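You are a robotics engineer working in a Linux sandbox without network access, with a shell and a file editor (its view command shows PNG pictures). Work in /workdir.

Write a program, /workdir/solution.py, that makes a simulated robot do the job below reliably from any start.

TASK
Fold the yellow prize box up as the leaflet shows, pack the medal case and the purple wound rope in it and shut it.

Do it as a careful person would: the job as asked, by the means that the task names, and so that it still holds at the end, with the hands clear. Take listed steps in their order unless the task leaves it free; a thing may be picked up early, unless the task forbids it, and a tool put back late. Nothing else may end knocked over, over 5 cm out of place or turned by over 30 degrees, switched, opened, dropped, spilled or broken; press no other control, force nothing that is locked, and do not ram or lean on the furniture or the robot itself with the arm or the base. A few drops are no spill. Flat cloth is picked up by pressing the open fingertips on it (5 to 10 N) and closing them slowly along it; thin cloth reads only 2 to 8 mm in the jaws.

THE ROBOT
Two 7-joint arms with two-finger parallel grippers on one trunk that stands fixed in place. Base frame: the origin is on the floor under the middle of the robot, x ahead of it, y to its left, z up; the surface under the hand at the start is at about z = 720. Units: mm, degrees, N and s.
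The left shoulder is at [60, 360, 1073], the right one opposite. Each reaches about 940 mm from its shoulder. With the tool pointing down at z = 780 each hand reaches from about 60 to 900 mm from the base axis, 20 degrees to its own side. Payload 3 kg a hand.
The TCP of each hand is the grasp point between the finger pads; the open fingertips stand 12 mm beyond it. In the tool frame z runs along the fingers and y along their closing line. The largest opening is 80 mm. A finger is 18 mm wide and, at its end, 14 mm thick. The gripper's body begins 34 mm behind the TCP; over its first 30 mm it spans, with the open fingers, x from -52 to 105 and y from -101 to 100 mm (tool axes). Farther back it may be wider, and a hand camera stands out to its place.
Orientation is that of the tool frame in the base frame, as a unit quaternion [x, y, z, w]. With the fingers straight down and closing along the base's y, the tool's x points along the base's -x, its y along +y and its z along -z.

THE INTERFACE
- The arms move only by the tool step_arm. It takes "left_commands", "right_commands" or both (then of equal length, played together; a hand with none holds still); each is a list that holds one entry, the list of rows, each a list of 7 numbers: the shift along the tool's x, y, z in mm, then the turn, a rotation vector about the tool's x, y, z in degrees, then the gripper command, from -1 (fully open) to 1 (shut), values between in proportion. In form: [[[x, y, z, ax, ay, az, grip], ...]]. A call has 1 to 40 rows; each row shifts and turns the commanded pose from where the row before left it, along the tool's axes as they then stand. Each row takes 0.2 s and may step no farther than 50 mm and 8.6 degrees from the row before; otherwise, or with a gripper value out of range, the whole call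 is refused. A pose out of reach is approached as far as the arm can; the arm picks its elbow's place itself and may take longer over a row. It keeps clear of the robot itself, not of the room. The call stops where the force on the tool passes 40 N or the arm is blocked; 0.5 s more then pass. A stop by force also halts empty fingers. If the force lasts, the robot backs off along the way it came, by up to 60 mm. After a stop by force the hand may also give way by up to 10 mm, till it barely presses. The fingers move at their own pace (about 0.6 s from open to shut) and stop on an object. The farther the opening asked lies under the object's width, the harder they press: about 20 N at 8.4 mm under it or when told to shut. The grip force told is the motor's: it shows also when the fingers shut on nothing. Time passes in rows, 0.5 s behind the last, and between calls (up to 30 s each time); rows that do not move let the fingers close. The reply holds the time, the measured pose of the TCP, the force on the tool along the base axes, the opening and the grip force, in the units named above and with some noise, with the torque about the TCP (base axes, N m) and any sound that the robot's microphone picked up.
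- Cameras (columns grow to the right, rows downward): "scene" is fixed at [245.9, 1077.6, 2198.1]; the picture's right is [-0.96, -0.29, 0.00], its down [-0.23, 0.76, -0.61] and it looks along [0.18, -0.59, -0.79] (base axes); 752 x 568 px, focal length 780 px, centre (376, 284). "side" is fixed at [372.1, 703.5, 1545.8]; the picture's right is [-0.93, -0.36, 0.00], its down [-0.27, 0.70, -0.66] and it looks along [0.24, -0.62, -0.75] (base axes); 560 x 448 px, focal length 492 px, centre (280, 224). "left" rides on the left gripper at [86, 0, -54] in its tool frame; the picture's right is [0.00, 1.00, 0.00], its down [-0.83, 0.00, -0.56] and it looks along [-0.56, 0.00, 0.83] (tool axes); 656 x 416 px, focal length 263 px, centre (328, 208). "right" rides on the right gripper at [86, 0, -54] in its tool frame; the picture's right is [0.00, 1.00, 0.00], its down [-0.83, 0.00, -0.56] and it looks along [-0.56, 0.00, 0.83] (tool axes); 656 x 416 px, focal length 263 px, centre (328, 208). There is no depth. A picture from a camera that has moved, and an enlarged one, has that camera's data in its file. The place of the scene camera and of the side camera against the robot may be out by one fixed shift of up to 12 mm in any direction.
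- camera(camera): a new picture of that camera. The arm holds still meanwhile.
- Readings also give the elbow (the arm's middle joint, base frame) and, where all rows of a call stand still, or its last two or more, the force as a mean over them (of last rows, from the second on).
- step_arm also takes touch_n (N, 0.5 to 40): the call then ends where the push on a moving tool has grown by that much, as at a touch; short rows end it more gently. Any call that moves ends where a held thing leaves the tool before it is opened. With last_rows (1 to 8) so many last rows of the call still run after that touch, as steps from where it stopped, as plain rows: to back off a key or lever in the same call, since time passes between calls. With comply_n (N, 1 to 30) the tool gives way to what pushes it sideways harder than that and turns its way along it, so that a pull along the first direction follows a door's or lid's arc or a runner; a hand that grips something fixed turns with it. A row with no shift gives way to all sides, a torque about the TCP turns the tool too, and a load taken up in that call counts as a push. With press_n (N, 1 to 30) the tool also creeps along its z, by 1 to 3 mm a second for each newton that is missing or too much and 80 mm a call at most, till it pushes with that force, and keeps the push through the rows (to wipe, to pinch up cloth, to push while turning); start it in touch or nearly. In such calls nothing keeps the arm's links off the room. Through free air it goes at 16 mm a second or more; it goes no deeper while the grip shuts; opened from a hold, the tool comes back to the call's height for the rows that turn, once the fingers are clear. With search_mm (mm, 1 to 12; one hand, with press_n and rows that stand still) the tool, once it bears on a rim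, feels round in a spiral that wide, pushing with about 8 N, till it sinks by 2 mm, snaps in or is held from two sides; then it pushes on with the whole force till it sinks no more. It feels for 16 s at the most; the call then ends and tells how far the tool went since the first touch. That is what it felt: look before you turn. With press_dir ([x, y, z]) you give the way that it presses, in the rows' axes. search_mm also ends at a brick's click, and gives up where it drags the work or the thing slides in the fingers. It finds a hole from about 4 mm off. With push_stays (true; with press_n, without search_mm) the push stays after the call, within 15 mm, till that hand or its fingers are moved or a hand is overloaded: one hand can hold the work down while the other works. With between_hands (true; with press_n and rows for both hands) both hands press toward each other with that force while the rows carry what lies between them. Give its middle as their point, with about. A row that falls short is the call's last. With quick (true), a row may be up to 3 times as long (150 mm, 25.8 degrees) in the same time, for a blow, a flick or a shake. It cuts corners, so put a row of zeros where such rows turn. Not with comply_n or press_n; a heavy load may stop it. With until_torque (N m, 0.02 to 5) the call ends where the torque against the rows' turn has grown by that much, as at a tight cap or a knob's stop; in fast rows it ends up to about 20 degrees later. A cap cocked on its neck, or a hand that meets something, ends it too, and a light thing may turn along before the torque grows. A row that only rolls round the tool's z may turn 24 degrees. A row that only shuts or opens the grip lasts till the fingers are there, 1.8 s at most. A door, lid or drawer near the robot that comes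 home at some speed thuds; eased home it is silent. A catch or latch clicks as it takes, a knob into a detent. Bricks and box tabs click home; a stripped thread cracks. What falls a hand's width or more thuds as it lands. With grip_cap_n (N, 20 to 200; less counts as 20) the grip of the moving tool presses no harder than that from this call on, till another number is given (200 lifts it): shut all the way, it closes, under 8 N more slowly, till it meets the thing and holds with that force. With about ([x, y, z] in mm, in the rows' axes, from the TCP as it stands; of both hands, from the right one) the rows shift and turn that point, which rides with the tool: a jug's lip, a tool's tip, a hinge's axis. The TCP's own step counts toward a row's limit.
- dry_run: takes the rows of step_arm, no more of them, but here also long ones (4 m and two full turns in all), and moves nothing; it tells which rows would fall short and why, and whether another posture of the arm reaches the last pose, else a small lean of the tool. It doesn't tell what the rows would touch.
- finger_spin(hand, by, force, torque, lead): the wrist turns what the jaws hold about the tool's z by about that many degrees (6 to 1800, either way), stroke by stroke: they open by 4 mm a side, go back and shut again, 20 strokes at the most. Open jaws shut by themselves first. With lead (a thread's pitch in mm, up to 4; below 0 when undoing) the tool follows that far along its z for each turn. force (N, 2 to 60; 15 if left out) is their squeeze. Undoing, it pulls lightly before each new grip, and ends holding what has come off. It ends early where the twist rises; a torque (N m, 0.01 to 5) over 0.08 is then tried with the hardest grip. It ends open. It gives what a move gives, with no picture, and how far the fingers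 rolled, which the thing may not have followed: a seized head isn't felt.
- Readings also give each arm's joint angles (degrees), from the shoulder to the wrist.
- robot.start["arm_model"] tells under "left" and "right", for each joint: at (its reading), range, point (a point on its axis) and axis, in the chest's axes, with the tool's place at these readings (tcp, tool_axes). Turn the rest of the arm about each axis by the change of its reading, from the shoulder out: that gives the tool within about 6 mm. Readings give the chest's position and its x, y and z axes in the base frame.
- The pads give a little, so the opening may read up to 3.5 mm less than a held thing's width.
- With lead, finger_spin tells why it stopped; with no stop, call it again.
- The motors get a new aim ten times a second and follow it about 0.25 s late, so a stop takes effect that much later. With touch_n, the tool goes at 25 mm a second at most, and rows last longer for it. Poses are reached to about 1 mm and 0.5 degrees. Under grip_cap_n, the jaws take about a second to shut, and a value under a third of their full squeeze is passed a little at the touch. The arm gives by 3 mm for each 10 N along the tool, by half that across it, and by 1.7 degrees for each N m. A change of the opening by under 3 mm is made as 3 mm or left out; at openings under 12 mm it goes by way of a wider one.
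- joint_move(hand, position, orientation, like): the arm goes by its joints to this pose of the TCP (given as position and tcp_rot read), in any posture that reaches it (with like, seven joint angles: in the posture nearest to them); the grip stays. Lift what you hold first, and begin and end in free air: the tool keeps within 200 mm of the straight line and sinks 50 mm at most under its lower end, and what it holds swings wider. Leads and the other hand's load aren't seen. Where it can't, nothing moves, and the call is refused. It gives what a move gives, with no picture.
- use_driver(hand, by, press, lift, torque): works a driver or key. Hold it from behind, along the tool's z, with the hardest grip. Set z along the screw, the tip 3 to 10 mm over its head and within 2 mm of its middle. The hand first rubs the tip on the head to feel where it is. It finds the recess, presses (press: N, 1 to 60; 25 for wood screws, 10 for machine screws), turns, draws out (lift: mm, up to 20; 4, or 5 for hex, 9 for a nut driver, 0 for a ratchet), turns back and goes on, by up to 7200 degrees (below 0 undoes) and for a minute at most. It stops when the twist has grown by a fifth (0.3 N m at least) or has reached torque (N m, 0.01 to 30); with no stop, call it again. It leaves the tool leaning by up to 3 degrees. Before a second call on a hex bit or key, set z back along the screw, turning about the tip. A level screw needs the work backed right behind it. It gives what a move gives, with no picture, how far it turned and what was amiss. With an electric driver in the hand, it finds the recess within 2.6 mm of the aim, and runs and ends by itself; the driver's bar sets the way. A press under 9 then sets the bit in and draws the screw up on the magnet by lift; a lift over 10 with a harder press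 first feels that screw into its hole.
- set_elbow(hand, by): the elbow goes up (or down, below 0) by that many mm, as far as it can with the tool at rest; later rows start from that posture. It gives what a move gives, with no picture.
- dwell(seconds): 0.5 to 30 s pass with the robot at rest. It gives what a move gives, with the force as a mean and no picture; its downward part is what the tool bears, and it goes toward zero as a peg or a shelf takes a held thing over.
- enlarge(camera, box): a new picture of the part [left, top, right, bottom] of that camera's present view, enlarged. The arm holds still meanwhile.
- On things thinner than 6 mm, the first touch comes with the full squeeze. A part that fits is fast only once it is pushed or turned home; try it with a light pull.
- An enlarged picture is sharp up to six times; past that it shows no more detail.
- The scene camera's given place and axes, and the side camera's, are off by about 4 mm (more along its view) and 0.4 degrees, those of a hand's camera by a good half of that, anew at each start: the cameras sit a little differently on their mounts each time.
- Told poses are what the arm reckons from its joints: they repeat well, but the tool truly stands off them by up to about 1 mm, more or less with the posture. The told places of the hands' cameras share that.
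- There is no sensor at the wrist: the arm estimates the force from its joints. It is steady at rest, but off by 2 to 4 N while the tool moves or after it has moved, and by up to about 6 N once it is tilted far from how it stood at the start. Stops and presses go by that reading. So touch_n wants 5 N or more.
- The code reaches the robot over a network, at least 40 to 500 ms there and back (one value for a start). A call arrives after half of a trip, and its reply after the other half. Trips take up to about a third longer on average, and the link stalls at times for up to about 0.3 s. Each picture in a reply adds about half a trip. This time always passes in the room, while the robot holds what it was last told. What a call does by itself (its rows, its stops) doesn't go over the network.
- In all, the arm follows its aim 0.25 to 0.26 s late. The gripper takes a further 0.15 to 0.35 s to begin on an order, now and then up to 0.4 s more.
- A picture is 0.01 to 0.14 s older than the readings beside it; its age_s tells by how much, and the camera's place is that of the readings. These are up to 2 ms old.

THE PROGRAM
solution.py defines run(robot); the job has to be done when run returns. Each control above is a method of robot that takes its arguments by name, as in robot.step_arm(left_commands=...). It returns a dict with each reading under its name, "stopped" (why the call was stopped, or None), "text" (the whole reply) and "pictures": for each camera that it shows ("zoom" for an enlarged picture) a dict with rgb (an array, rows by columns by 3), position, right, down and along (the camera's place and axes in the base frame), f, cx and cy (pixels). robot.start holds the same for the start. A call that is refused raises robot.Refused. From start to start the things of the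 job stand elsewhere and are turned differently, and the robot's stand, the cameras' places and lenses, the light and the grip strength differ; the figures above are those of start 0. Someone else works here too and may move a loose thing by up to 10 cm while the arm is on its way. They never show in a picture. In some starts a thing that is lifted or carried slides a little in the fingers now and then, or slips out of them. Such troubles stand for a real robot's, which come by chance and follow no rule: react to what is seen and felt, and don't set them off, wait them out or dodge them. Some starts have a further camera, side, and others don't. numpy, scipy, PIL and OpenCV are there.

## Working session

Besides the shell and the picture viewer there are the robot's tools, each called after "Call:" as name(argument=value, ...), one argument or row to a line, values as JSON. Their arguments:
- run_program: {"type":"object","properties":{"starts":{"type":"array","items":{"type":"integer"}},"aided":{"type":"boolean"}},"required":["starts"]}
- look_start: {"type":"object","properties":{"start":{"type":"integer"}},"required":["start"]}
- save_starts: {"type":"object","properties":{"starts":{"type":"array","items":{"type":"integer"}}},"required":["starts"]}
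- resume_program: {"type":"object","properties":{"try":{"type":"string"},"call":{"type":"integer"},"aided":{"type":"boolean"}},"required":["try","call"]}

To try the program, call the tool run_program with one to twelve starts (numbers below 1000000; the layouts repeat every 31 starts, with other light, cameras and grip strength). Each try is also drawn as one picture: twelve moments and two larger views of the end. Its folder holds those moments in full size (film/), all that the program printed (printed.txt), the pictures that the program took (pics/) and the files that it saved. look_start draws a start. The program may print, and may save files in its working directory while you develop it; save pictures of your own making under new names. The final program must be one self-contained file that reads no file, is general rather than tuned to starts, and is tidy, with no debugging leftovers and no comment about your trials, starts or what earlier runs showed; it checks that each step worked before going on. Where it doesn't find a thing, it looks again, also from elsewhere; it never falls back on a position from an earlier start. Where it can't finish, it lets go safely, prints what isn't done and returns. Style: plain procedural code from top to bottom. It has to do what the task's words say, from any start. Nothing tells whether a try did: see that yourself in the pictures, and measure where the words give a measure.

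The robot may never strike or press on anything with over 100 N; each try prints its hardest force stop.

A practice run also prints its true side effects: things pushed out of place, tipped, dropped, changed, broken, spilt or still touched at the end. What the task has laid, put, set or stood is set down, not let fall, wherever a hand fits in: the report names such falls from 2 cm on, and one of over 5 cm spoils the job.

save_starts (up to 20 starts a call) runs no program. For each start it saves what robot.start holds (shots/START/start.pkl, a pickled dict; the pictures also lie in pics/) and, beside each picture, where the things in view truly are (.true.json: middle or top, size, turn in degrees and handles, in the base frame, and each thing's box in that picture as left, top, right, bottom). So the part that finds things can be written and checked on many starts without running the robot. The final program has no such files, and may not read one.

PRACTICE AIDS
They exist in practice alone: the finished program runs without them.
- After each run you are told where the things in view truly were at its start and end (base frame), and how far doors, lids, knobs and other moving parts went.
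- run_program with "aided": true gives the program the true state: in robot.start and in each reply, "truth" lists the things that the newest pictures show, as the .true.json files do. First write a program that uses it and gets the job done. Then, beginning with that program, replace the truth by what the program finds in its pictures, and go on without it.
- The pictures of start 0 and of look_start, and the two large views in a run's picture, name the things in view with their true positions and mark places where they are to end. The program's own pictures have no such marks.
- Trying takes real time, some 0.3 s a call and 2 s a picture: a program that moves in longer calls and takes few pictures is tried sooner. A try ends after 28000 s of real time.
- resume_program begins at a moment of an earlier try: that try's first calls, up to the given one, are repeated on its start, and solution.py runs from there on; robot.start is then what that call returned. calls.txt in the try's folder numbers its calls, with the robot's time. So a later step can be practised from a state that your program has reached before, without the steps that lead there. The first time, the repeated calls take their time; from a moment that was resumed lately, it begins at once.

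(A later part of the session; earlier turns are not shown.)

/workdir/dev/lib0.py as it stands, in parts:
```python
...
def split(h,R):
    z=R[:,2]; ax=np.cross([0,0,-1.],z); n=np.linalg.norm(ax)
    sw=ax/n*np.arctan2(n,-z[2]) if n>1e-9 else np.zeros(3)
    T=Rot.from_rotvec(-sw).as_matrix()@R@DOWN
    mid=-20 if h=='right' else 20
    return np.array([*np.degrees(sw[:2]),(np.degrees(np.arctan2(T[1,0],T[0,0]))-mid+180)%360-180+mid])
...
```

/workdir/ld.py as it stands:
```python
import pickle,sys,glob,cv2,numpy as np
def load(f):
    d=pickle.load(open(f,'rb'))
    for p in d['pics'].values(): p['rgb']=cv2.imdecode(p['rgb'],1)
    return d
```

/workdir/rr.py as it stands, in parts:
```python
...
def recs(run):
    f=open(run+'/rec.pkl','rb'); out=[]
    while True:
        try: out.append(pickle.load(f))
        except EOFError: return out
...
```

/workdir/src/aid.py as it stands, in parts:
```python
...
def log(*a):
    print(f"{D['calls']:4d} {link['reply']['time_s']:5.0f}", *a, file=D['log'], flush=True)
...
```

```bash
cd /workdir; cat src/aid.py src/cmp.py src/tell.py src/t1.py; cat b sm lg rr.py sub.py; ls runs | tail -20; ls runs/108_start100 runs/108_start100/film
```

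```text
# ======== practice overlay
import pickle, time, sys, traceback
np.set_printoptions(precision=1, suppress=True, linewidth=200)
D = {'truth': {}, 'n': 0, 'calls': 0, 'log': open('log.txt', 'w'), 'rec': open('rec.pkl', 'wb')}
def log(*a):
    print(f"{D['calls']:4d} {link['reply']['time_s']:5.0f}", *a, file=D['log'], flush=True)
def where():
    return '/'.join(f.name for f in traceback.extract_stack() if f.filename == __file__ and f.name not in
        ('run', 'fold_box', 'pack_box', 'shut_box', 'job', 'call', 'move', 'move_both', 'where', 'log', '<lambda>', 'locate_box', 'survey', 'survey_from_sides', '_run', '_init', 'dump', 'plan_rows', 'stay'))
def note(r):
    t = r.get('truth')
    if t:
        if isinstance(t, dict): t = t.get('things', t)
        for x in t: D['truth'][x['name'].replace('yellow prize box ', '')] = x
_call = call
def call(tool, **k):
    D['calls'] += 1
    r = _call(tool, **k); note(r)
    pickle.dump((D['calls'], where(), tool, k, {a: b for a, b in r.items() if a not in ('pictures', 'truth')}, dict(box), dict(aim)), D['rec']); D['rec'].flush()
    for l in r['text'].split('\n'):
        if tool not in ('camera', 'enlarge') and not l.startswith(('left_', 'right_', 'left joints', 'right joints', 'time_s', 'chest', 'stops so')) and l.strip() and not (r['stopped'] and 'touch_n' in k):
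            log('   >>', where(), l.replace('approached as far as the arm can: ','').replace('the force on the tool passed its limit','')[:110].split('(the read')[0])
    if D.get('verbose') and tool == 'step_arm':
        log('   ', where(), *[f"{h[0]} {measured_tips(h)} F{np.array(r[h+'_force'])@rz(box['yaw'])} w{jaw_gap(h)} g{r[h+'_grasp_force']}" for h in SIDES if h + '_commands' in k])
    return r
def _init(self, *a):
    Exception.__init__(self, *a); log('   MISS', where(), str(a[0])[:40], *[f"{h[0]}{measured_tips(h)} q{np.round(link['reply'][h+'_joint angles']).astype(int)}" for h in SIDES])
Miss.__init__ = _init
CEN = {'front wall': (0, -88.7), 'back wall': (0, 89.2), 'lid': (0, 176.5), 'tuck flap': (0, 260.2)}
for _n, _s in SIDES.items():
    CEN.update({_n + ' front ear': (_s * 124.6, -87.6), _n + ' back ear': (_s * 124.6, 87.7), _n + ' outer wall': (_s * 137, 0), _n + ' wall top': (_s * 173.8, 0), _n + ' inner wall': (_s * 210.1, 0), _n + ' lid wing': (_s * 116.8, 176.4)})
def true_box():
    T = D['truth']; new = {k: v['now'] for k, v in T.items() if k in CEN}
    A = {**box, **new}; src = []; dst = []
    if 'yellow prize box' in T: src.append([0, 0]); dst.append(T['yellow prize box']['centre'][:2])
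    for k in new:
        q = k; ok = True
        while q != 'floor': ok &= q in new; q = PANELS[q][0]
        if ok or all(abs(A[c]) < 1 for c in CREASES): src.append(on_panel(k, *CEN[k], A)[:2]); dst.append(T[k]['centre'][:2])
    src = np.array(src, float); dst = np.array(dst, float)
    if len(src) >= 4:
        a = src - src.mean(0); b = dst - dst.mean(0)
        A['yaw'] = np.degrees(np.arctan2((a[:, 0] * b[:, 1] - a[:, 1] * b[:, 0]).sum(), (a * b).sum()))
        A['x'], A['y'] = dst.mean(0) - rz(A['yaw'])[:2, :2] @ src.mean(0)
    elif 'yellow prize box' in T:
        A['x'], A['y'] = T['yellow prize box']['centre'][:2]; A['yaw'] = T['yellow prize box']['yaw']
    return A
def short(k): return ''.join(w[0] for w in k.split()) + ('g' if 'wing' in k else '')
def brief(A):
    return f"({A['x']:.1f},{A['y']:.1f},{A['yaw']:.1f}) " + ' '.join(f"{short(k)}{A[k]:.0f}" for k in CREASES if abs(A[k]) > 1.5)
def dump(kind, pics, **more):
    D['n'] += 1
    pics = {h: {**p, 'rgb': cv2.imencode('.png', p['rgb'])[1]} for h, p in pics.items()}
    pickle.dump(dict(kind=kind, where=where(), pics=pics, reply={k: v for k, v in link['reply'].items() if k not in ('pictures', 'truth')}, truth=dict(D['truth']), **more), open(f"d{D['n']:03d}.pkl", 'wb'))
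def snap(cams):
    D['truth'] = {}
    return {h: photo(h) for h in cams}
def photo(camera):
    D['calls'] += 1
    r = link['robot'].camera(camera=camera); note(r); D['pics'][camera] = r['pictures'][camera]; return r['pictures'][camera]
D['pics'] = {}
def restore(run, n):
    f = open(f'/workdir/runs/{run}/rec.pkl', 'rb')
    while True:
        c = pickle.load(f)
        if c[0] > n: break
        last = c
    box.update(last[5]); D['calls'] = n
    if last[1].endswith('hover') or 'press_n' in last[3]: take_aim(*SIDES); aim.update({h: (*aim[h][:2], last[6][h][2]) for h in SIDES})
    else: aim.update(last[6])
    import glob
    mounts.update(pickle.load(open(sorted(glob.glob(f'/workdir/runs/{run}/d*.pkl'))[-1], 'rb'))['mounts'])
def _run(robot):
    connect(robot); note(robot.start)
    try: job(robot); log('END')
    except Miss as e: log('FAILED', e); print('FAILED', e); let_go()
    except Exception: log(traceback.format_exc()); print(traceback.format_exc()[-600:])
def job(robot):
    fold_box(); pack_box(); shut_box()
run = _run

# ======== comparison overlay: logs what the vision finds against the truth, which steers nothing
def versus(A, T):
    return f"err({A['x']-T['x']:.1f},{A['y']-T['y']:.1f},{wrap(A['yaw']-T['yaw']):.1f}) " + ' '.join(f"{short(k)}!{T[k]:.0f}" for k in CREASES if abs(A[k] - T[k]) > 5)
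_fit_outline = fit_outline
def fit_outline(views, state, slack, with_mounts=False):
    r = _fit_outline(views, state, slack, with_mounts); D['share'] = D.get('share', []) + [round(float(r[1]), 2)]
    if with_mounts: log('mounts', mounts['left'], mounts['right'], round(r[1], 2), versus(r[0], true_box()) if D['truth'] else '')
    return r
_locate_box = locate_box
def locate_box(hands, creases):
    D['truth'] = {}; D['pics'] = {}; D['share'] = []; prior = dict(box)
    r = _locate_box(hands, creases); T = true_box() if D['truth'] else dict(box)
    dump('box', D['pics'], prior=prior, true=T, found=dict(box), hands=tuple(hands), creases=creases, mounts=dict(mounts))
    ch = ' '.join(f"{short(k)}{box[k]:.0f}" for k in CREASES if k in creases or abs(box[k] - prior[k]) > 3)
    log(f"d{D['n']}", where(), f"({box['x']:.0f},{box['y']:.0f},{box['yaw']:.0f})", ch, *D['share'], versus(box, T) if D['truth'] else '', '' if r else 'LOST')
    return r
_note_item = note_item
def note_item(item, views):
    _note_item(item, views); t = D['truth'].get(item); s = ''
    if len(views) == 1: dump('item', {views[0]['hand']: D['pics'][views[0]['hand']]}, item=item, mounts=dict(mounts))
    if item in items and t:
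        s = f"err{(items[item][0] - t['centre'][:2]) @ rz(t['yaw'] + 90)[:2, :2] + [5 * (item == ROPE), 0]} {wrap(items[item][1] - t['yaw'] - 90, 0, 180):.1f} z{t['centre'][2]} tilt{t['tilt']}"
    log(f"d{D['n']}", where(), item[:5], *((items[item][0].round(), round(items[item][1])) if item in items else ('unseen',)), s)
_lies_in_box = lies_in_box
def lies_in_box(item):
    r = _lies_in_box(item); t = D['truth'].get(item)
    if r: log('packed', item[:5], r, *((in_box(t['centre']), round(wrap(t['yaw'] + 90 - box['yaw'], 0, 180)), t['tilt']) if t else ()))
    return r
_find_table_edge = find_table_edge
def find_table_edge(views):
    r = _find_table_edge(views); log('edge', r); return r
def tell(tag):
    snap(['scene']); T = D['truth']
    if 'right wall top' not in T or 'right inner wall' not in T: photo('right')
    r = link['reply']
    log(tag, ' '.join(f"{short(k)}{T[k]['now']:.1f}" for k in CREASES if k in T and ('right' in k or 'wall' in k) and 'wing' not in k and 'left' not in k), T.get('yellow prize box', {}).get('tilt'), 'c', link['clicks'], 'g', r['right_grasp_force'], f"{measured_tips('right')} F{np.array(r['right_force'])@rz(box['yaw'])} w{jaw_gap('right')}")
def job(robot):
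    restore('103_start49', 24); D['verbose'] = True
    slide_blank((480, 60), 0)
    slide_blank((500, 60), 90)
cat src/[a-g]_*.py "$@" > solution.py; python3 -m py_compile solution.py
#!/bin/bash
# short log: drops plain good surveys
for d in "$@"; do echo "== $d"; python3 - $d <<'PY'
import sys,re
out=[];cur=''
for l in open(sys.argv[1]+'/log.txt'):
    l=l.rstrip()
    m=re.match(r'\s*(\d+)\s+(\d+) d(\d+) (\S+) \((-?\d+),(-?\d+),(-?\d+)\)(.*)',l)
    if '>>' in l and ('at 40 N' in l or 'click' in l): continue
    if m:
        sh=re.findall(r' (0\.\d+|1\.0)(?= |$)',m[8]); rest=re.sub(r' (0\.\d+|1\.0)(?= |$)','',m[8]).strip()
        w=m[4].split('/')[-1]
        s=(f'\n {m[1]} {w}:' if w!=cur else ' |')+(f' ({m[5]},{m[6]},{m[7]})' if w in('slide_blank','carry_blank','make_room') or 'build' in w else '')+' '+rest+('' if len(sh)==1 and float(sh[0])>0.85 else f' d{m[3]}'+str(sh))
        out.append(s); cur=w
    elif 'note_item' in l:
        p=l.split(); s=' '.join(p[4:]); out.append((f'\n {p[0]} item:' if cur!='item' else ' |')+' '+s); cur='item'
    else: out.append('\n'+l[:135]); cur=''
print(''.join(out))
PY
done
#!/bin/bash
for d in "$@"; do echo "== $d"; cut -c1-${W:-170} $d/log.txt; done
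import sys,pickle,numpy as np
from vt import *
def recs(run):
    f=open(run+'/rec.pkl','rb'); out=[]
    while True:
        try: out.append(pickle.load(f))
        except EOFError: return out
if __name__=='__main__':
    a,b=int(sys.argv[2]),int(sys.argv[3])
    np.set_printoptions(precision=1)
    for n,w,tool,k,r,B,A in recs(sys.argv[1]):
        if a<=n<=b:
            box.update(B); link['reply']=r; s=''
            for h in SIDES:
                if h+'_commands' in k:
                    rows=k[h+'_commands'][0]; at=in_box(A[h][0]+12*A[h][1][:,2])-[0,0,.6]
                    s+=f" {h[0]}{measured_tips(h)} aim{at} F{np.array(r[h+'_force'])@rz(B['yaw'])} w{jaw_gap(h)}/{A[h][2]} g{r[h+'_grasp_force']} n{len(rows)}"
            print(n,w.split('/')[-1],tool if tool!='step_arm' else '',s,{x:y for x,y in k.items() if 'commands' not in x and tool=='step_arm'} or '','CLICK' if 'click' in r['text'] else '',(r['stopped'] or '')[:30])
def sub(f,*pairs):
    s=open('/workdir/src/'+f).read()
    for a,b in pairs:
        assert a in s,(f,a); s=s.replace(a,b)
    open('/workdir/src/'+f,'w').write(s)
095_start3
096_start3
097_start3
098_start3
099_start3
100_start3
101_start3
102_start3
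103_start49
103_start57
104_start49
105_start49
106_start49
106_start57
107_start37
107_start52
107_start61
108_start100
108_start98
108_start99
runs/108_start100:
calls.txt
d001.pkl
d002.pkl
d003.pkl
d004.pkl
d005.pkl
d006.pkl
d007.pkl
d008.pkl
d009.pkl
d010.pkl
d011.pkl
d012.pkl
d013.pkl
d014.pkl
d015.pkl
d016.pkl
d017.pkl
d018.pkl
d019.pkl
d020.pkl
d021.pkl
d022.pkl
d023.pkl
d024.pkl
d025.pkl
d026.pkl
d027.pkl
d028.pkl
d029.pkl
d030.pkl
d031.pkl
d032.pkl
d033.pkl
d034.pkl
d035.pkl
d036.pkl
d037.pkl
film
film.png
log.txt
pics
printed.txt
rec.pkl
solution.py

runs/108_start100/film:
00_0s.png
01_34s.png
02_71s.png
03_99s.png
04_144s.png
05_201s.png
06_286s.png
07_398s.png
08_563s.png
09_661s.png
10_777s.png
11_908s.png
```

```bash
cd /workdir; ./sm runs/108_start100; python3 rr.py runs/108_start100 262 280
```

```text
== runs/108_start100

  15    19 mounts [ 0.7  1.7  1.3  0.1  0.3 -0. ] [ 1.7  2.4  6.2  0.1 -0.1  0.1] 0.96
 15 item: medal [ 761. -181.] 149 | purpl [574. 472.] -17
  15    19 edge 402.0
 17 item: medal [ 764. -183.] 150 | medal [ 600. -312.] 0 | purpl [573. 476.] -19 | purpl [611. 407.] 0
 42 make_room: (555,108,-77) 
 51 slide_blank: (486,55,-78)  | (492,17,-32)  | (505,9,-9)  | (513,10,-4) 
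 93 raise_front_wall: fw4 | fw17 | fw87 lfe-20 rfe-18
 133 carry_blank: (456,46,-90) fw86 | (468,45,-90) fw87
 160 fold_back_ear: rbe16 | rbe92 | lbe18 | lbe92
 214 fold_front_ear: fw86 rfe94 | fw86 lfe94
 242 crease_side_flap: fw86 row26 | fw86 low26
 269 carry_blank: (452,45,-90) fw88
 275 build_first_side: (381,42,-90) fw84 bw18 rfe88 rbe98 rlwg7 d24['0.58', '0.11', '0.75'] | (535,41,-90) bw1 low23
 304 build_second_side: (536,42,-90) bw1 | (533,44,-90) bw1
 329 item: medal [ 599. -312.] 0
 343 pack: bw1
 345 item: medal [527. 42.] 1
 345   721 packed medal True
 348 item: purpl [612. 407.] 0
 363 pack: bw1
 365 item: purpl [534. 45.] -93
 365   764 packed purpl True
 372   776 mounts [-2.   2.8  1.1 -0.1  0.4 -0.1] [ 3.6  3.4  6.4 -0.   0.1  0.2] 0.97
 385 fold_wing: bw0 l0 rlwg1 | bw-0 l0 rlwg1 | bw-0 l0 rlwg1 | bw0 l0 rlwg1
 424   907    MISS fold_wing the right lid wing does not stay in l[-220.   -40.3  239.4] q[-16   5   4 142  69  79  33] r[219.8 -39.7 2
 424   907 FAILED the right lid wing does not stay in
262 carry_blank   l[-31.2 -76.5  45.4] aim[-31.5 -77.   45. ] F[-0.4 -0.2 -0.3] w2.8/0 g24.7 n1   
263 set_jaws   l[-29.7 -58.3  45.3] aim[-30.  -58.9  45. ] F[-0.3 -0.1 -0.4] w39.8/40 g0.1 n4   
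264 hover   l[-29.8 -59.1 137.5] aim[-29.7 -58.3 137.4] F[ 1.  -1.6 -0.2] w39.8/40 g0.1 n4   
265 hover   l[-197.1   15.5  319.5] aim[-197.    15.3  320. ] F[ 1.   0.3 -1.9] w79.8/80 g0.1 n9 r[196.4  15.1 320. ] aim[197.   15.3 320. ] F[ 2.2  0.3 -0.2] w80.1/80 g0.0 n9   
266 change_posture joint_move    
267 change_posture joint_move    
270 change_posture joint_move    
271 hover   l[-101.1   96.1   93.7] aim[-100.   95.   94.] F[ 2.5 -2.  -0.2] w30.5/30 g0.1 n20   
272 raise_back_wall   l[-99.4  94.5  34. ] aim[-99.9  95.   34. ] F[ 1.7 -2.2  0.1] w30.5/30 g0.1 n3   
273 pinch   l[-99.5  94.3  33.9] aim[-99.9  95.   34. ] F[ 1.4 -2.4  0.2] w2.8/0 g25.3 n7 {'grip_cap_n': 200}  
274 raise_back_wall   l[-99.2  23.3  44.2] aim[-100.    24.3   42. ] F[-1.1  2.6  4.2] w2.8/0 g24.9 n18   
276 hover   r[278.2  -5.1  84.6] aim[278.1  -5.   84.1] F[0.1 1.  0.4] w50.1/50 g0.0 n12   
277 roll_side_wall   r[276.2  -5.7  31.8] aim[276.7  -5.   31.9] F[-0.1 -0.6 -0.8] w50.1/50 g0.0 n3   
278 roll_side_wall   r[137.8  -5.1 110.4] aim[138.1  -5.  111.5] F[ 0.8  0.1 -1.5] w49.8/50 g0.0 n15   
279 roll_side_wall   r[83.2 -5.3 66. ] aim[83.9 -5.  65.8] F[-0.2  0.8  2.5] w50.1/50 g0.9 n10   
280 roll_side_wall   r[89.5 -5.2 28.3] aim[90. -5. 28.] F[-2.1 -0.4  2.8] w50.4/50 g1.1 n5   
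```

View /workdir/runs/108_start100/film.png

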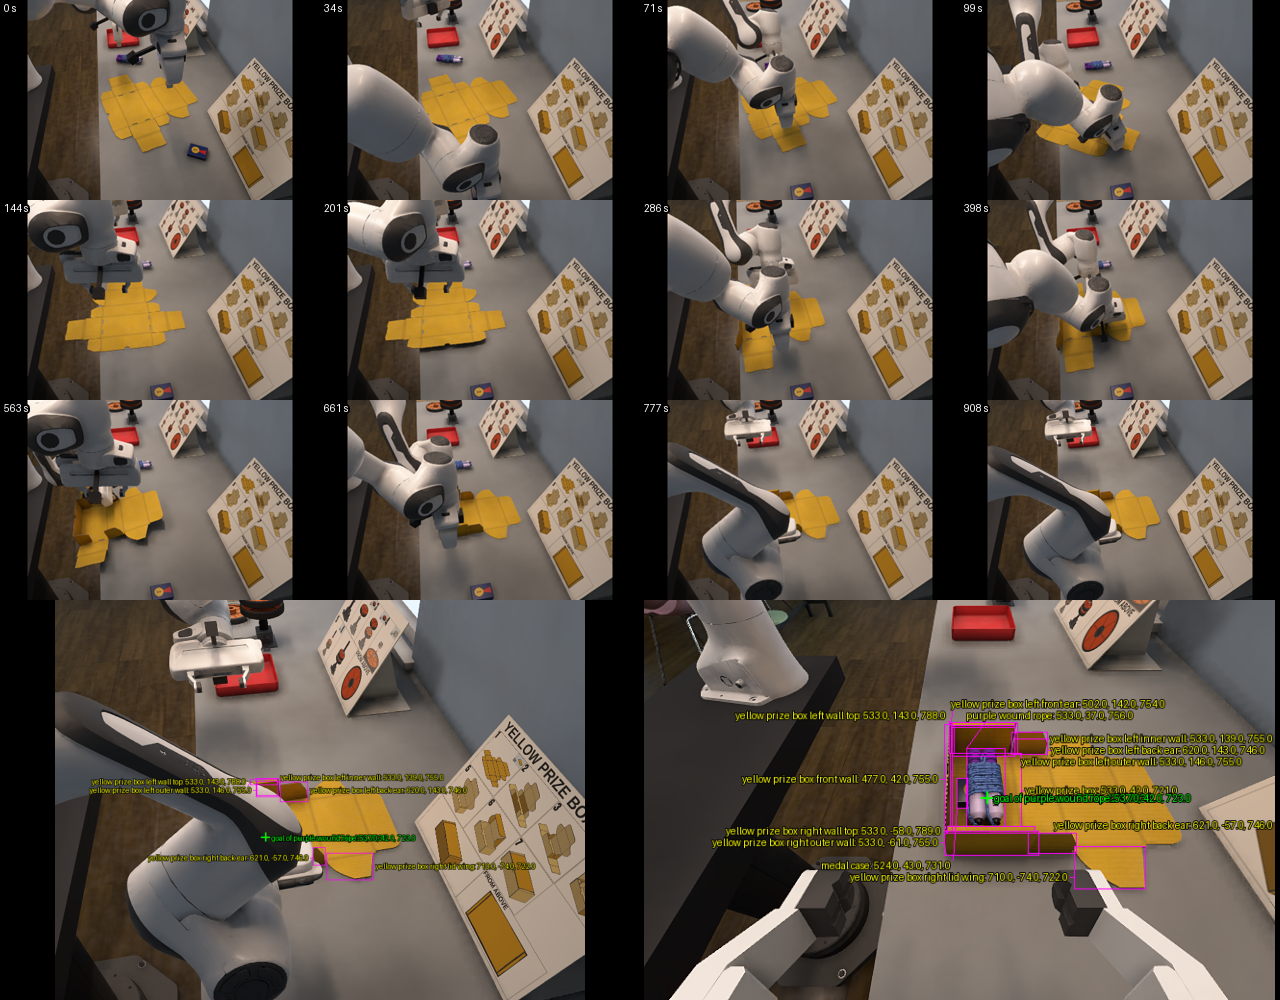

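```bash
cd /workdir; cat > /tmp/q.py <<'E'
import sys,glob; sys.path.insert(0,'/workdir')
from rr import *
for run in sorted(glob.glob('runs/10[3-8]*')+glob.glob('runs/09[0-5]*')):
    try: R=recs(run)
    except Exception as e: continue
    for n,w,tool,k,r,B,A in R:
        if w.endswith('raise_back_wall') and len(k.get('left_commands',[[]])[0])>10:
            l=[x for x in open(run+'/log.txt') if 'build_first_side (' in x]
            print(run,n,'g',r['left_grasp_force'],'F',r['left_force'],'T',r['left_wrist_torque'],round(B['x']),l[0][10:100].strip() if l else '', [x.split()[-1] for x in open(run+'/log.txt') if 'edge' in x])
E
python3 /tmp/q.py; ./sm runs/108_start98; python3 rr.py runs/108_start98 243 272
```

```text
runs/094_start18 269 g 45.2 F [1.0, 2.3, 1.3] T [-0.15, -0.11, -0.17] 442 build_first_side (441.9,42.5,-90.1) fw86 bw86 lfe95 lbe89 low23 rfe93 rbe92 row26 tilt 0 []
runs/095_start2 289 g 28.4 F [-2.7, 1.2, 10.0] T [0.48, -0.15, 0.36] 445 d26 build_first_side (442,42,-90) bw83 0.78 0.75 err(0.3,-3.0,-0.1) tf!0 lfe!92 ['300.0']
runs/095_start3 291 g 22.8 F [-2.1, 4.3, 12.9] T [-0.04, -0.13, 0.13] 452 d26 build_first_side (447,43,-89) bw79 0.94 err(-0.1,0.7,-0.0) ['400.0']
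runs/106_start49 270 g 33.3 F [-2.6, 0.0, 2.4] T [0.22, -0.04, 0.08] 440 d23 build_first_side (438,43,-90) bw86 0.96 err(0.1,-0.3,0.1) ['352.0']
runs/106_start57 294 g 40.9 F [-1.5, 1.1, 2.8] T [0.12, 0.06, -0.1] 452 d28 build_first_side (499,45,-89) bw83 0.95 err(-1.0,0.1,0.4) ['448.0']
runs/107_start52 270 g 23.6 F [-1.1, 1.1, 11.8] T [0.1, -0.01, 0.06] 452 d24 build_first_side (447,45,-89) bw79 0.94 err(-0.6,-0.1,0.1) ['402.0']
runs/107_start61 267 g 24.3 F [-2.2, 0.8, 10.3] T [0.06, -0.17, 0.1] 443 d24 build_first_side (437,45,-90) bw80 0.96 err(-0.1,-0.1,-0.0) lfe!93 ['350.0']
runs/108_start100 274 g 24.9 F [2.6, 1.1, 4.2] T [0.04, 0.49, -0.05] 452 d24 build_first_side (381,42,-90) fw84 bw18 rfe88 rbe98 rlwg7 0.58 0.11 0.75 ['402.0']
runs/108_start99 231 g 42.9 F [0.0, 1.6, 3.6] T [-0.15, 0.17, -0.16] 442 d20 build_first_side (445,41,-90) bw87 0.94 ['298.0']
== runs/108_start98

  15    18 mounts [-1.1  3.1  4.8  0.1  0.1 -0.1] [1.3 1.1 1.6 0.3 0.  0.2] 0.97
 15 item: medal [ 526. -446.] 15 | purpl [533. 356.] -73
  15    18 edge 396.0
 17 item: purpl [535. 354.] -75 | purpl [610. 405.] -1
 31 make_room: (610,18,-167) 
 40 slide_blank: (524,100,-170)  | (508,107,-168) 
 51 item: medal [ 529. -451.] 15 | medal [ 600. -311.] 0
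 65 make_room: (508,107,-168) 
  68   115    MISS slide_blank stopped in row 17 (right hand): the forc l[  2.7 -80.5   6.2] q[ -8  33  25 144  11   0  10] r[ 21.2 147
 74 slide_blank: (487,98,-141)  | (478,69,-95)  | (489,33,-48) 
  95   178    MISS slide_blank stopped in row 16 (left hand): the force l[-79.3  99.8   7.5] q[ -5  34  24 139   7   4  12] r[ 99.1 -42
 101 slide_blank: (497,24,-26)  | (508,12,-7)  | (511,11,-2) 
 139 raise_front_wall: fw16 | fw86 lfe-18 rfe-17
 164 carry_blank: (462,43,-90) fw87
 179 fold_back_ear: rbe19 | rbe91 | lbe18 | lbe93
 233 fold_front_ear: fw85 rfe88 | fw86 lfe105
 261 crease_side_flap: fw116 row26 d24['0.82']
 263   524    >> crease_side_flap/pinch_front_wall stopped in row 3 (right hand):  at 41 N
 263   524    MISS crease_side_flap/pinch_front_wall stopped in row 3 (right hand): the force l[-279.8   -7.1   65.3] q[-30  16  28 151
 265   526    >> crease_side_flap/back_off stopped in row 3 (right hand):  at 54 N
 265   526    MISS crease_side_flap/back_off stopped in row 3 (right hand): the force l[-319.9   -6.9   65. ] q[-32  15  24 150  52  31
 272 crease_side_flap: fw116 low0  LOST d25['0.08', '0.11', '0.15'] | fw116 low0  LOST d26['0.04', '0.07', '0.1'] | fw116 low0  LOST d27['0.1', '0.03', '0.17']
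 282   555    MISS crease_side_flap the box is not to be seen l[-166.4   84.5  400. ] q[-11 -11  26 120   5  69 -87] r[168.5  74.4 400.
 282   555 FAILED the box is not to be seen
243 change_posture joint_move    
244 change_posture joint_move    
247 hover   l[-40.2 -58.9 110.2] aim[-40.  -59.1 110. ] F[-0.1  2.1  2.5] w39.9/40 g0.1 n12 r[280.7  -5.4  66.1] aim[280.1  -5.   66. ] F[-1.7  0.4  1.9] w0.0/0 g23.4 n12   
248 pinch_front_wall   l[-29.9 -59.2  43.6] aim[-30.  -59.1  44. ] F[1.  1.3 1.7] w39.9/40 g0.1 n3   
249 pinch   l[-29.8 -58.2  43.8] aim[-30.  -58.3  44. ] F[1.4 2.1 0.9] w2.7/0 g39.5 n7 {'grip_cap_n': 30}  
250 crease_side_flap   l[-30.1 -58.9  91.1] aim[-30.  -58.3  92. ] F[-0.2  2.3  0.7] w2.7/0 g40.2 n6 r[270.3  -4.5  12.4] aim[270.7  -5.   12.2] F[0.6 0.5 0.3] w0.0/0 g23.2 n6   
251 crease_side_flap   r[246.8  -4.2  13.5] aim[247.6  -5.   13.5] F[0.7 1.6 0.6] w0.0/0 g23.4 n4   
252 crease_side_flap   l[-30.2 -58.6  43.7] aim[-30.  -58.3  44. ] F[1.1 1.8 4.4] w2.7/0 g40.4 n8 r[244.5  -3.9  13.7] aim[245.2  -5.   13.1] F[ 0.8  0.8 -0.6] w0.0/0 g23.8 n8   
253 crease_side_flap   r[174.8  -3.6 109.8] aim[175.1  -5.  108.5] F[0.  1.3 0.3] w0.0/0 g23.0 n25   
254 crease_side_flap   r[253.1  -3.7  39.6] aim[253.5  -5.   38.9] F[-1.7  0.7 -0.2] w0.0/0 g23.0 n10   
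255 set_jaws   l[-30.5 -58.5  43.8] aim[-30.  -58.3  44. ] F[0.5 1.9 2.5] w50.4/50 g0.1 n4   
256 hover   l[-30.1 -58.2 137.7] aim[-30.5 -58.5 137.8] F[0.2 2.4 2. ] w50.4/50 g0.0 n4 r[252.7  -4.4 138. ] aim[252.7  -4.2 139. ] F[-2.4  1.5  1.8] w0.0/0 g23.7 n4   
257 hover   l[-197.1   16.5  320.2] aim[-197.1   16.3  320. ] F[1.  0.2 1.8] w80.1/80 g0.0 n12 r[198.   15.  320.9] aim[196.8  14.3 320. ] F[-1.8  0.1  2.2] w80.1/80 g0.1 n12   
258 change_posture joint_move    
259 change_posture joint_move    
262 hover   l[-279.8   -6.8   65. ] aim[-280.1   -5.    66. ] F[1.6 1.5 2.1] w0.0/0 g22.9 n12 r[ 40.7 -34.  109.9] aim[ 40.  -33.8 110. ] F[0.8 0.9 0.2] w39.9/40 g0.1 n12   
263 pinch_front_wall   r[ 32.1 -29.6  67.9] aim[ 30.  -33.8  44. ] F[0.2 0.6 3. ] w40.2/40 g0.2 n3   stopped in row 3 (right hand):
264 back_off   l[-319.8   -6.8   65.4] aim[-319.8   -7.1   65.3] F[1.8 1.9 1.8] w0.0/0 g22.4 n4   
265 back_off   r[ 31.7 -25.3  67.8] aim[ 32.7 -28.9  44. ] F[-1.7  2.8 -1. ] w39.9/40 g0.0 n3   stopped in row 3 (right hand):
266 set_jaws   r[ 32.2 -25.3  67.8] aim[ 31.7 -25.3  67.8] F[-0.9 -0.3 -0.1] w50.1/50 g0.6 n4   
267 hover   l[-318.5   -7.4  139. ] aim[-319.4   -7.   139. ] F[0.4 1.1 1.8] w0.0/0 g22.8 n4 r[ 32.1 -25.5 137.5] aim[ 32.2 -25.3 137.8] F[-1.2  1.1  0.5] w50.1/50 g0.2 n4   
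268 hover   l[-198.7   21.4  320.3] aim[-197.9   21.   320. ] F[-1.8  0.3  1.1] w80.1/80 g0.2 n12 r[196.7   8.8 319.9] aim[195.9   9.6 320. ] F[-1.3  0.5 -0.2] w80.1/80 g0.0 n12   
269 change_posture joint_move    
270 change_posture joint_move    
```

```bash
cd /workdir; cat v3.py vt.py; python3 v3.py runs/108_start100 24
```

```text
from vt import *
run=sys.argv[1]; ims=[]
for i in sys.argv[2].split(','):
    d=load(f'{run}/d{int(i):03d}.pkl'); mounts.update(d['mounts']); v=views_of(d); s=d['found']
    ims+=[overlay(a,d['true'] if len(sys.argv)>3 else s,3) for a in v]
save(ims,n=2)
import sys,glob,time,cv2,numpy as np
from ld import load
np.set_printoptions(precision=2,suppress=True,linewidth=200)
G={}
exec(''.join(open(f).read() for f in sorted(glob.glob('src/[a-g]_*.py'))),G)
globals().update({k:v for k,v in G.items() if not k.startswith('__')})
def views_of(d,hands=None):
    link['reply']=d['reply']; G['photo']=lambda h:d['pics'][h]
    return [look(h) for h in (hands or d.get('hands') or d['pics'])]
def short(k): return ''.join(w[0] for w in k.split()) + ('g' if 'wing' in k else '')
def diff(A,T,creases=()):
    return f"d=({A['x']-T['x']:5.1f},{A['y']-T['y']:5.1f},{wrap(A['yaw']-T['yaw']):5.2f}) "+' '.join(f"{short(k)}{A[k]:.0f}/{T[k]:.0f}" for k in CREASES if abs(A[k]-T[k])>3 or k in creases)
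def overlay(v,st,z=3):
    im=np.clip(v['rgb'][:,:,::-1]*(0.6+0.4*v['clear'][...,None]),0,255).astype('u1'); F=faces(v,st)
    P=np.vstack([f[2] for f in F]); lo=np.maximum(P.min(0)-15,0).astype(int); hi=np.minimum(P.max(0)+15,[656,416]).astype(int)
    im=cv2.resize(im[lo[1]:hi[1],lo[0]:hi[0]],None,fx=z,fy=z,interpolation=cv2.INTER_CUBIC)
    for n,f,o in F: cv2.polylines(im,[np.round(((o-lo+.5)*z-.5)*16).astype('i4')],True,(255,0,0),1,cv2.LINE_AA,4)
    m,w=match_edges(v,st,3)
    for p,q,n in m.values():
        for a in q: cv2.circle(im,tuple(np.round((a-lo+.5)*z-.5).astype(int)),1,(0,0,255),-1)
    return im
def save(ims,f='/tmp/o.png',n=2):
    H=max(i.shape[0] for i in ims);W=max(i.shape[1] for i in ims)
    ims=[cv2.copyMakeBorder(i,0,H-i.shape[0],0,W-i.shape[1],0) for i in ims]
    while len(ims)%n: ims.append(ims[0]*0)
    cv2.imwrite(f,np.vstack([np.hstack(ims[i:i+n]) for i in range(0,len(ims),n)]))
```

```bash
cd /workdir; python3 v3.py runs/108_start98 23,24
```

```text
(no output)
```

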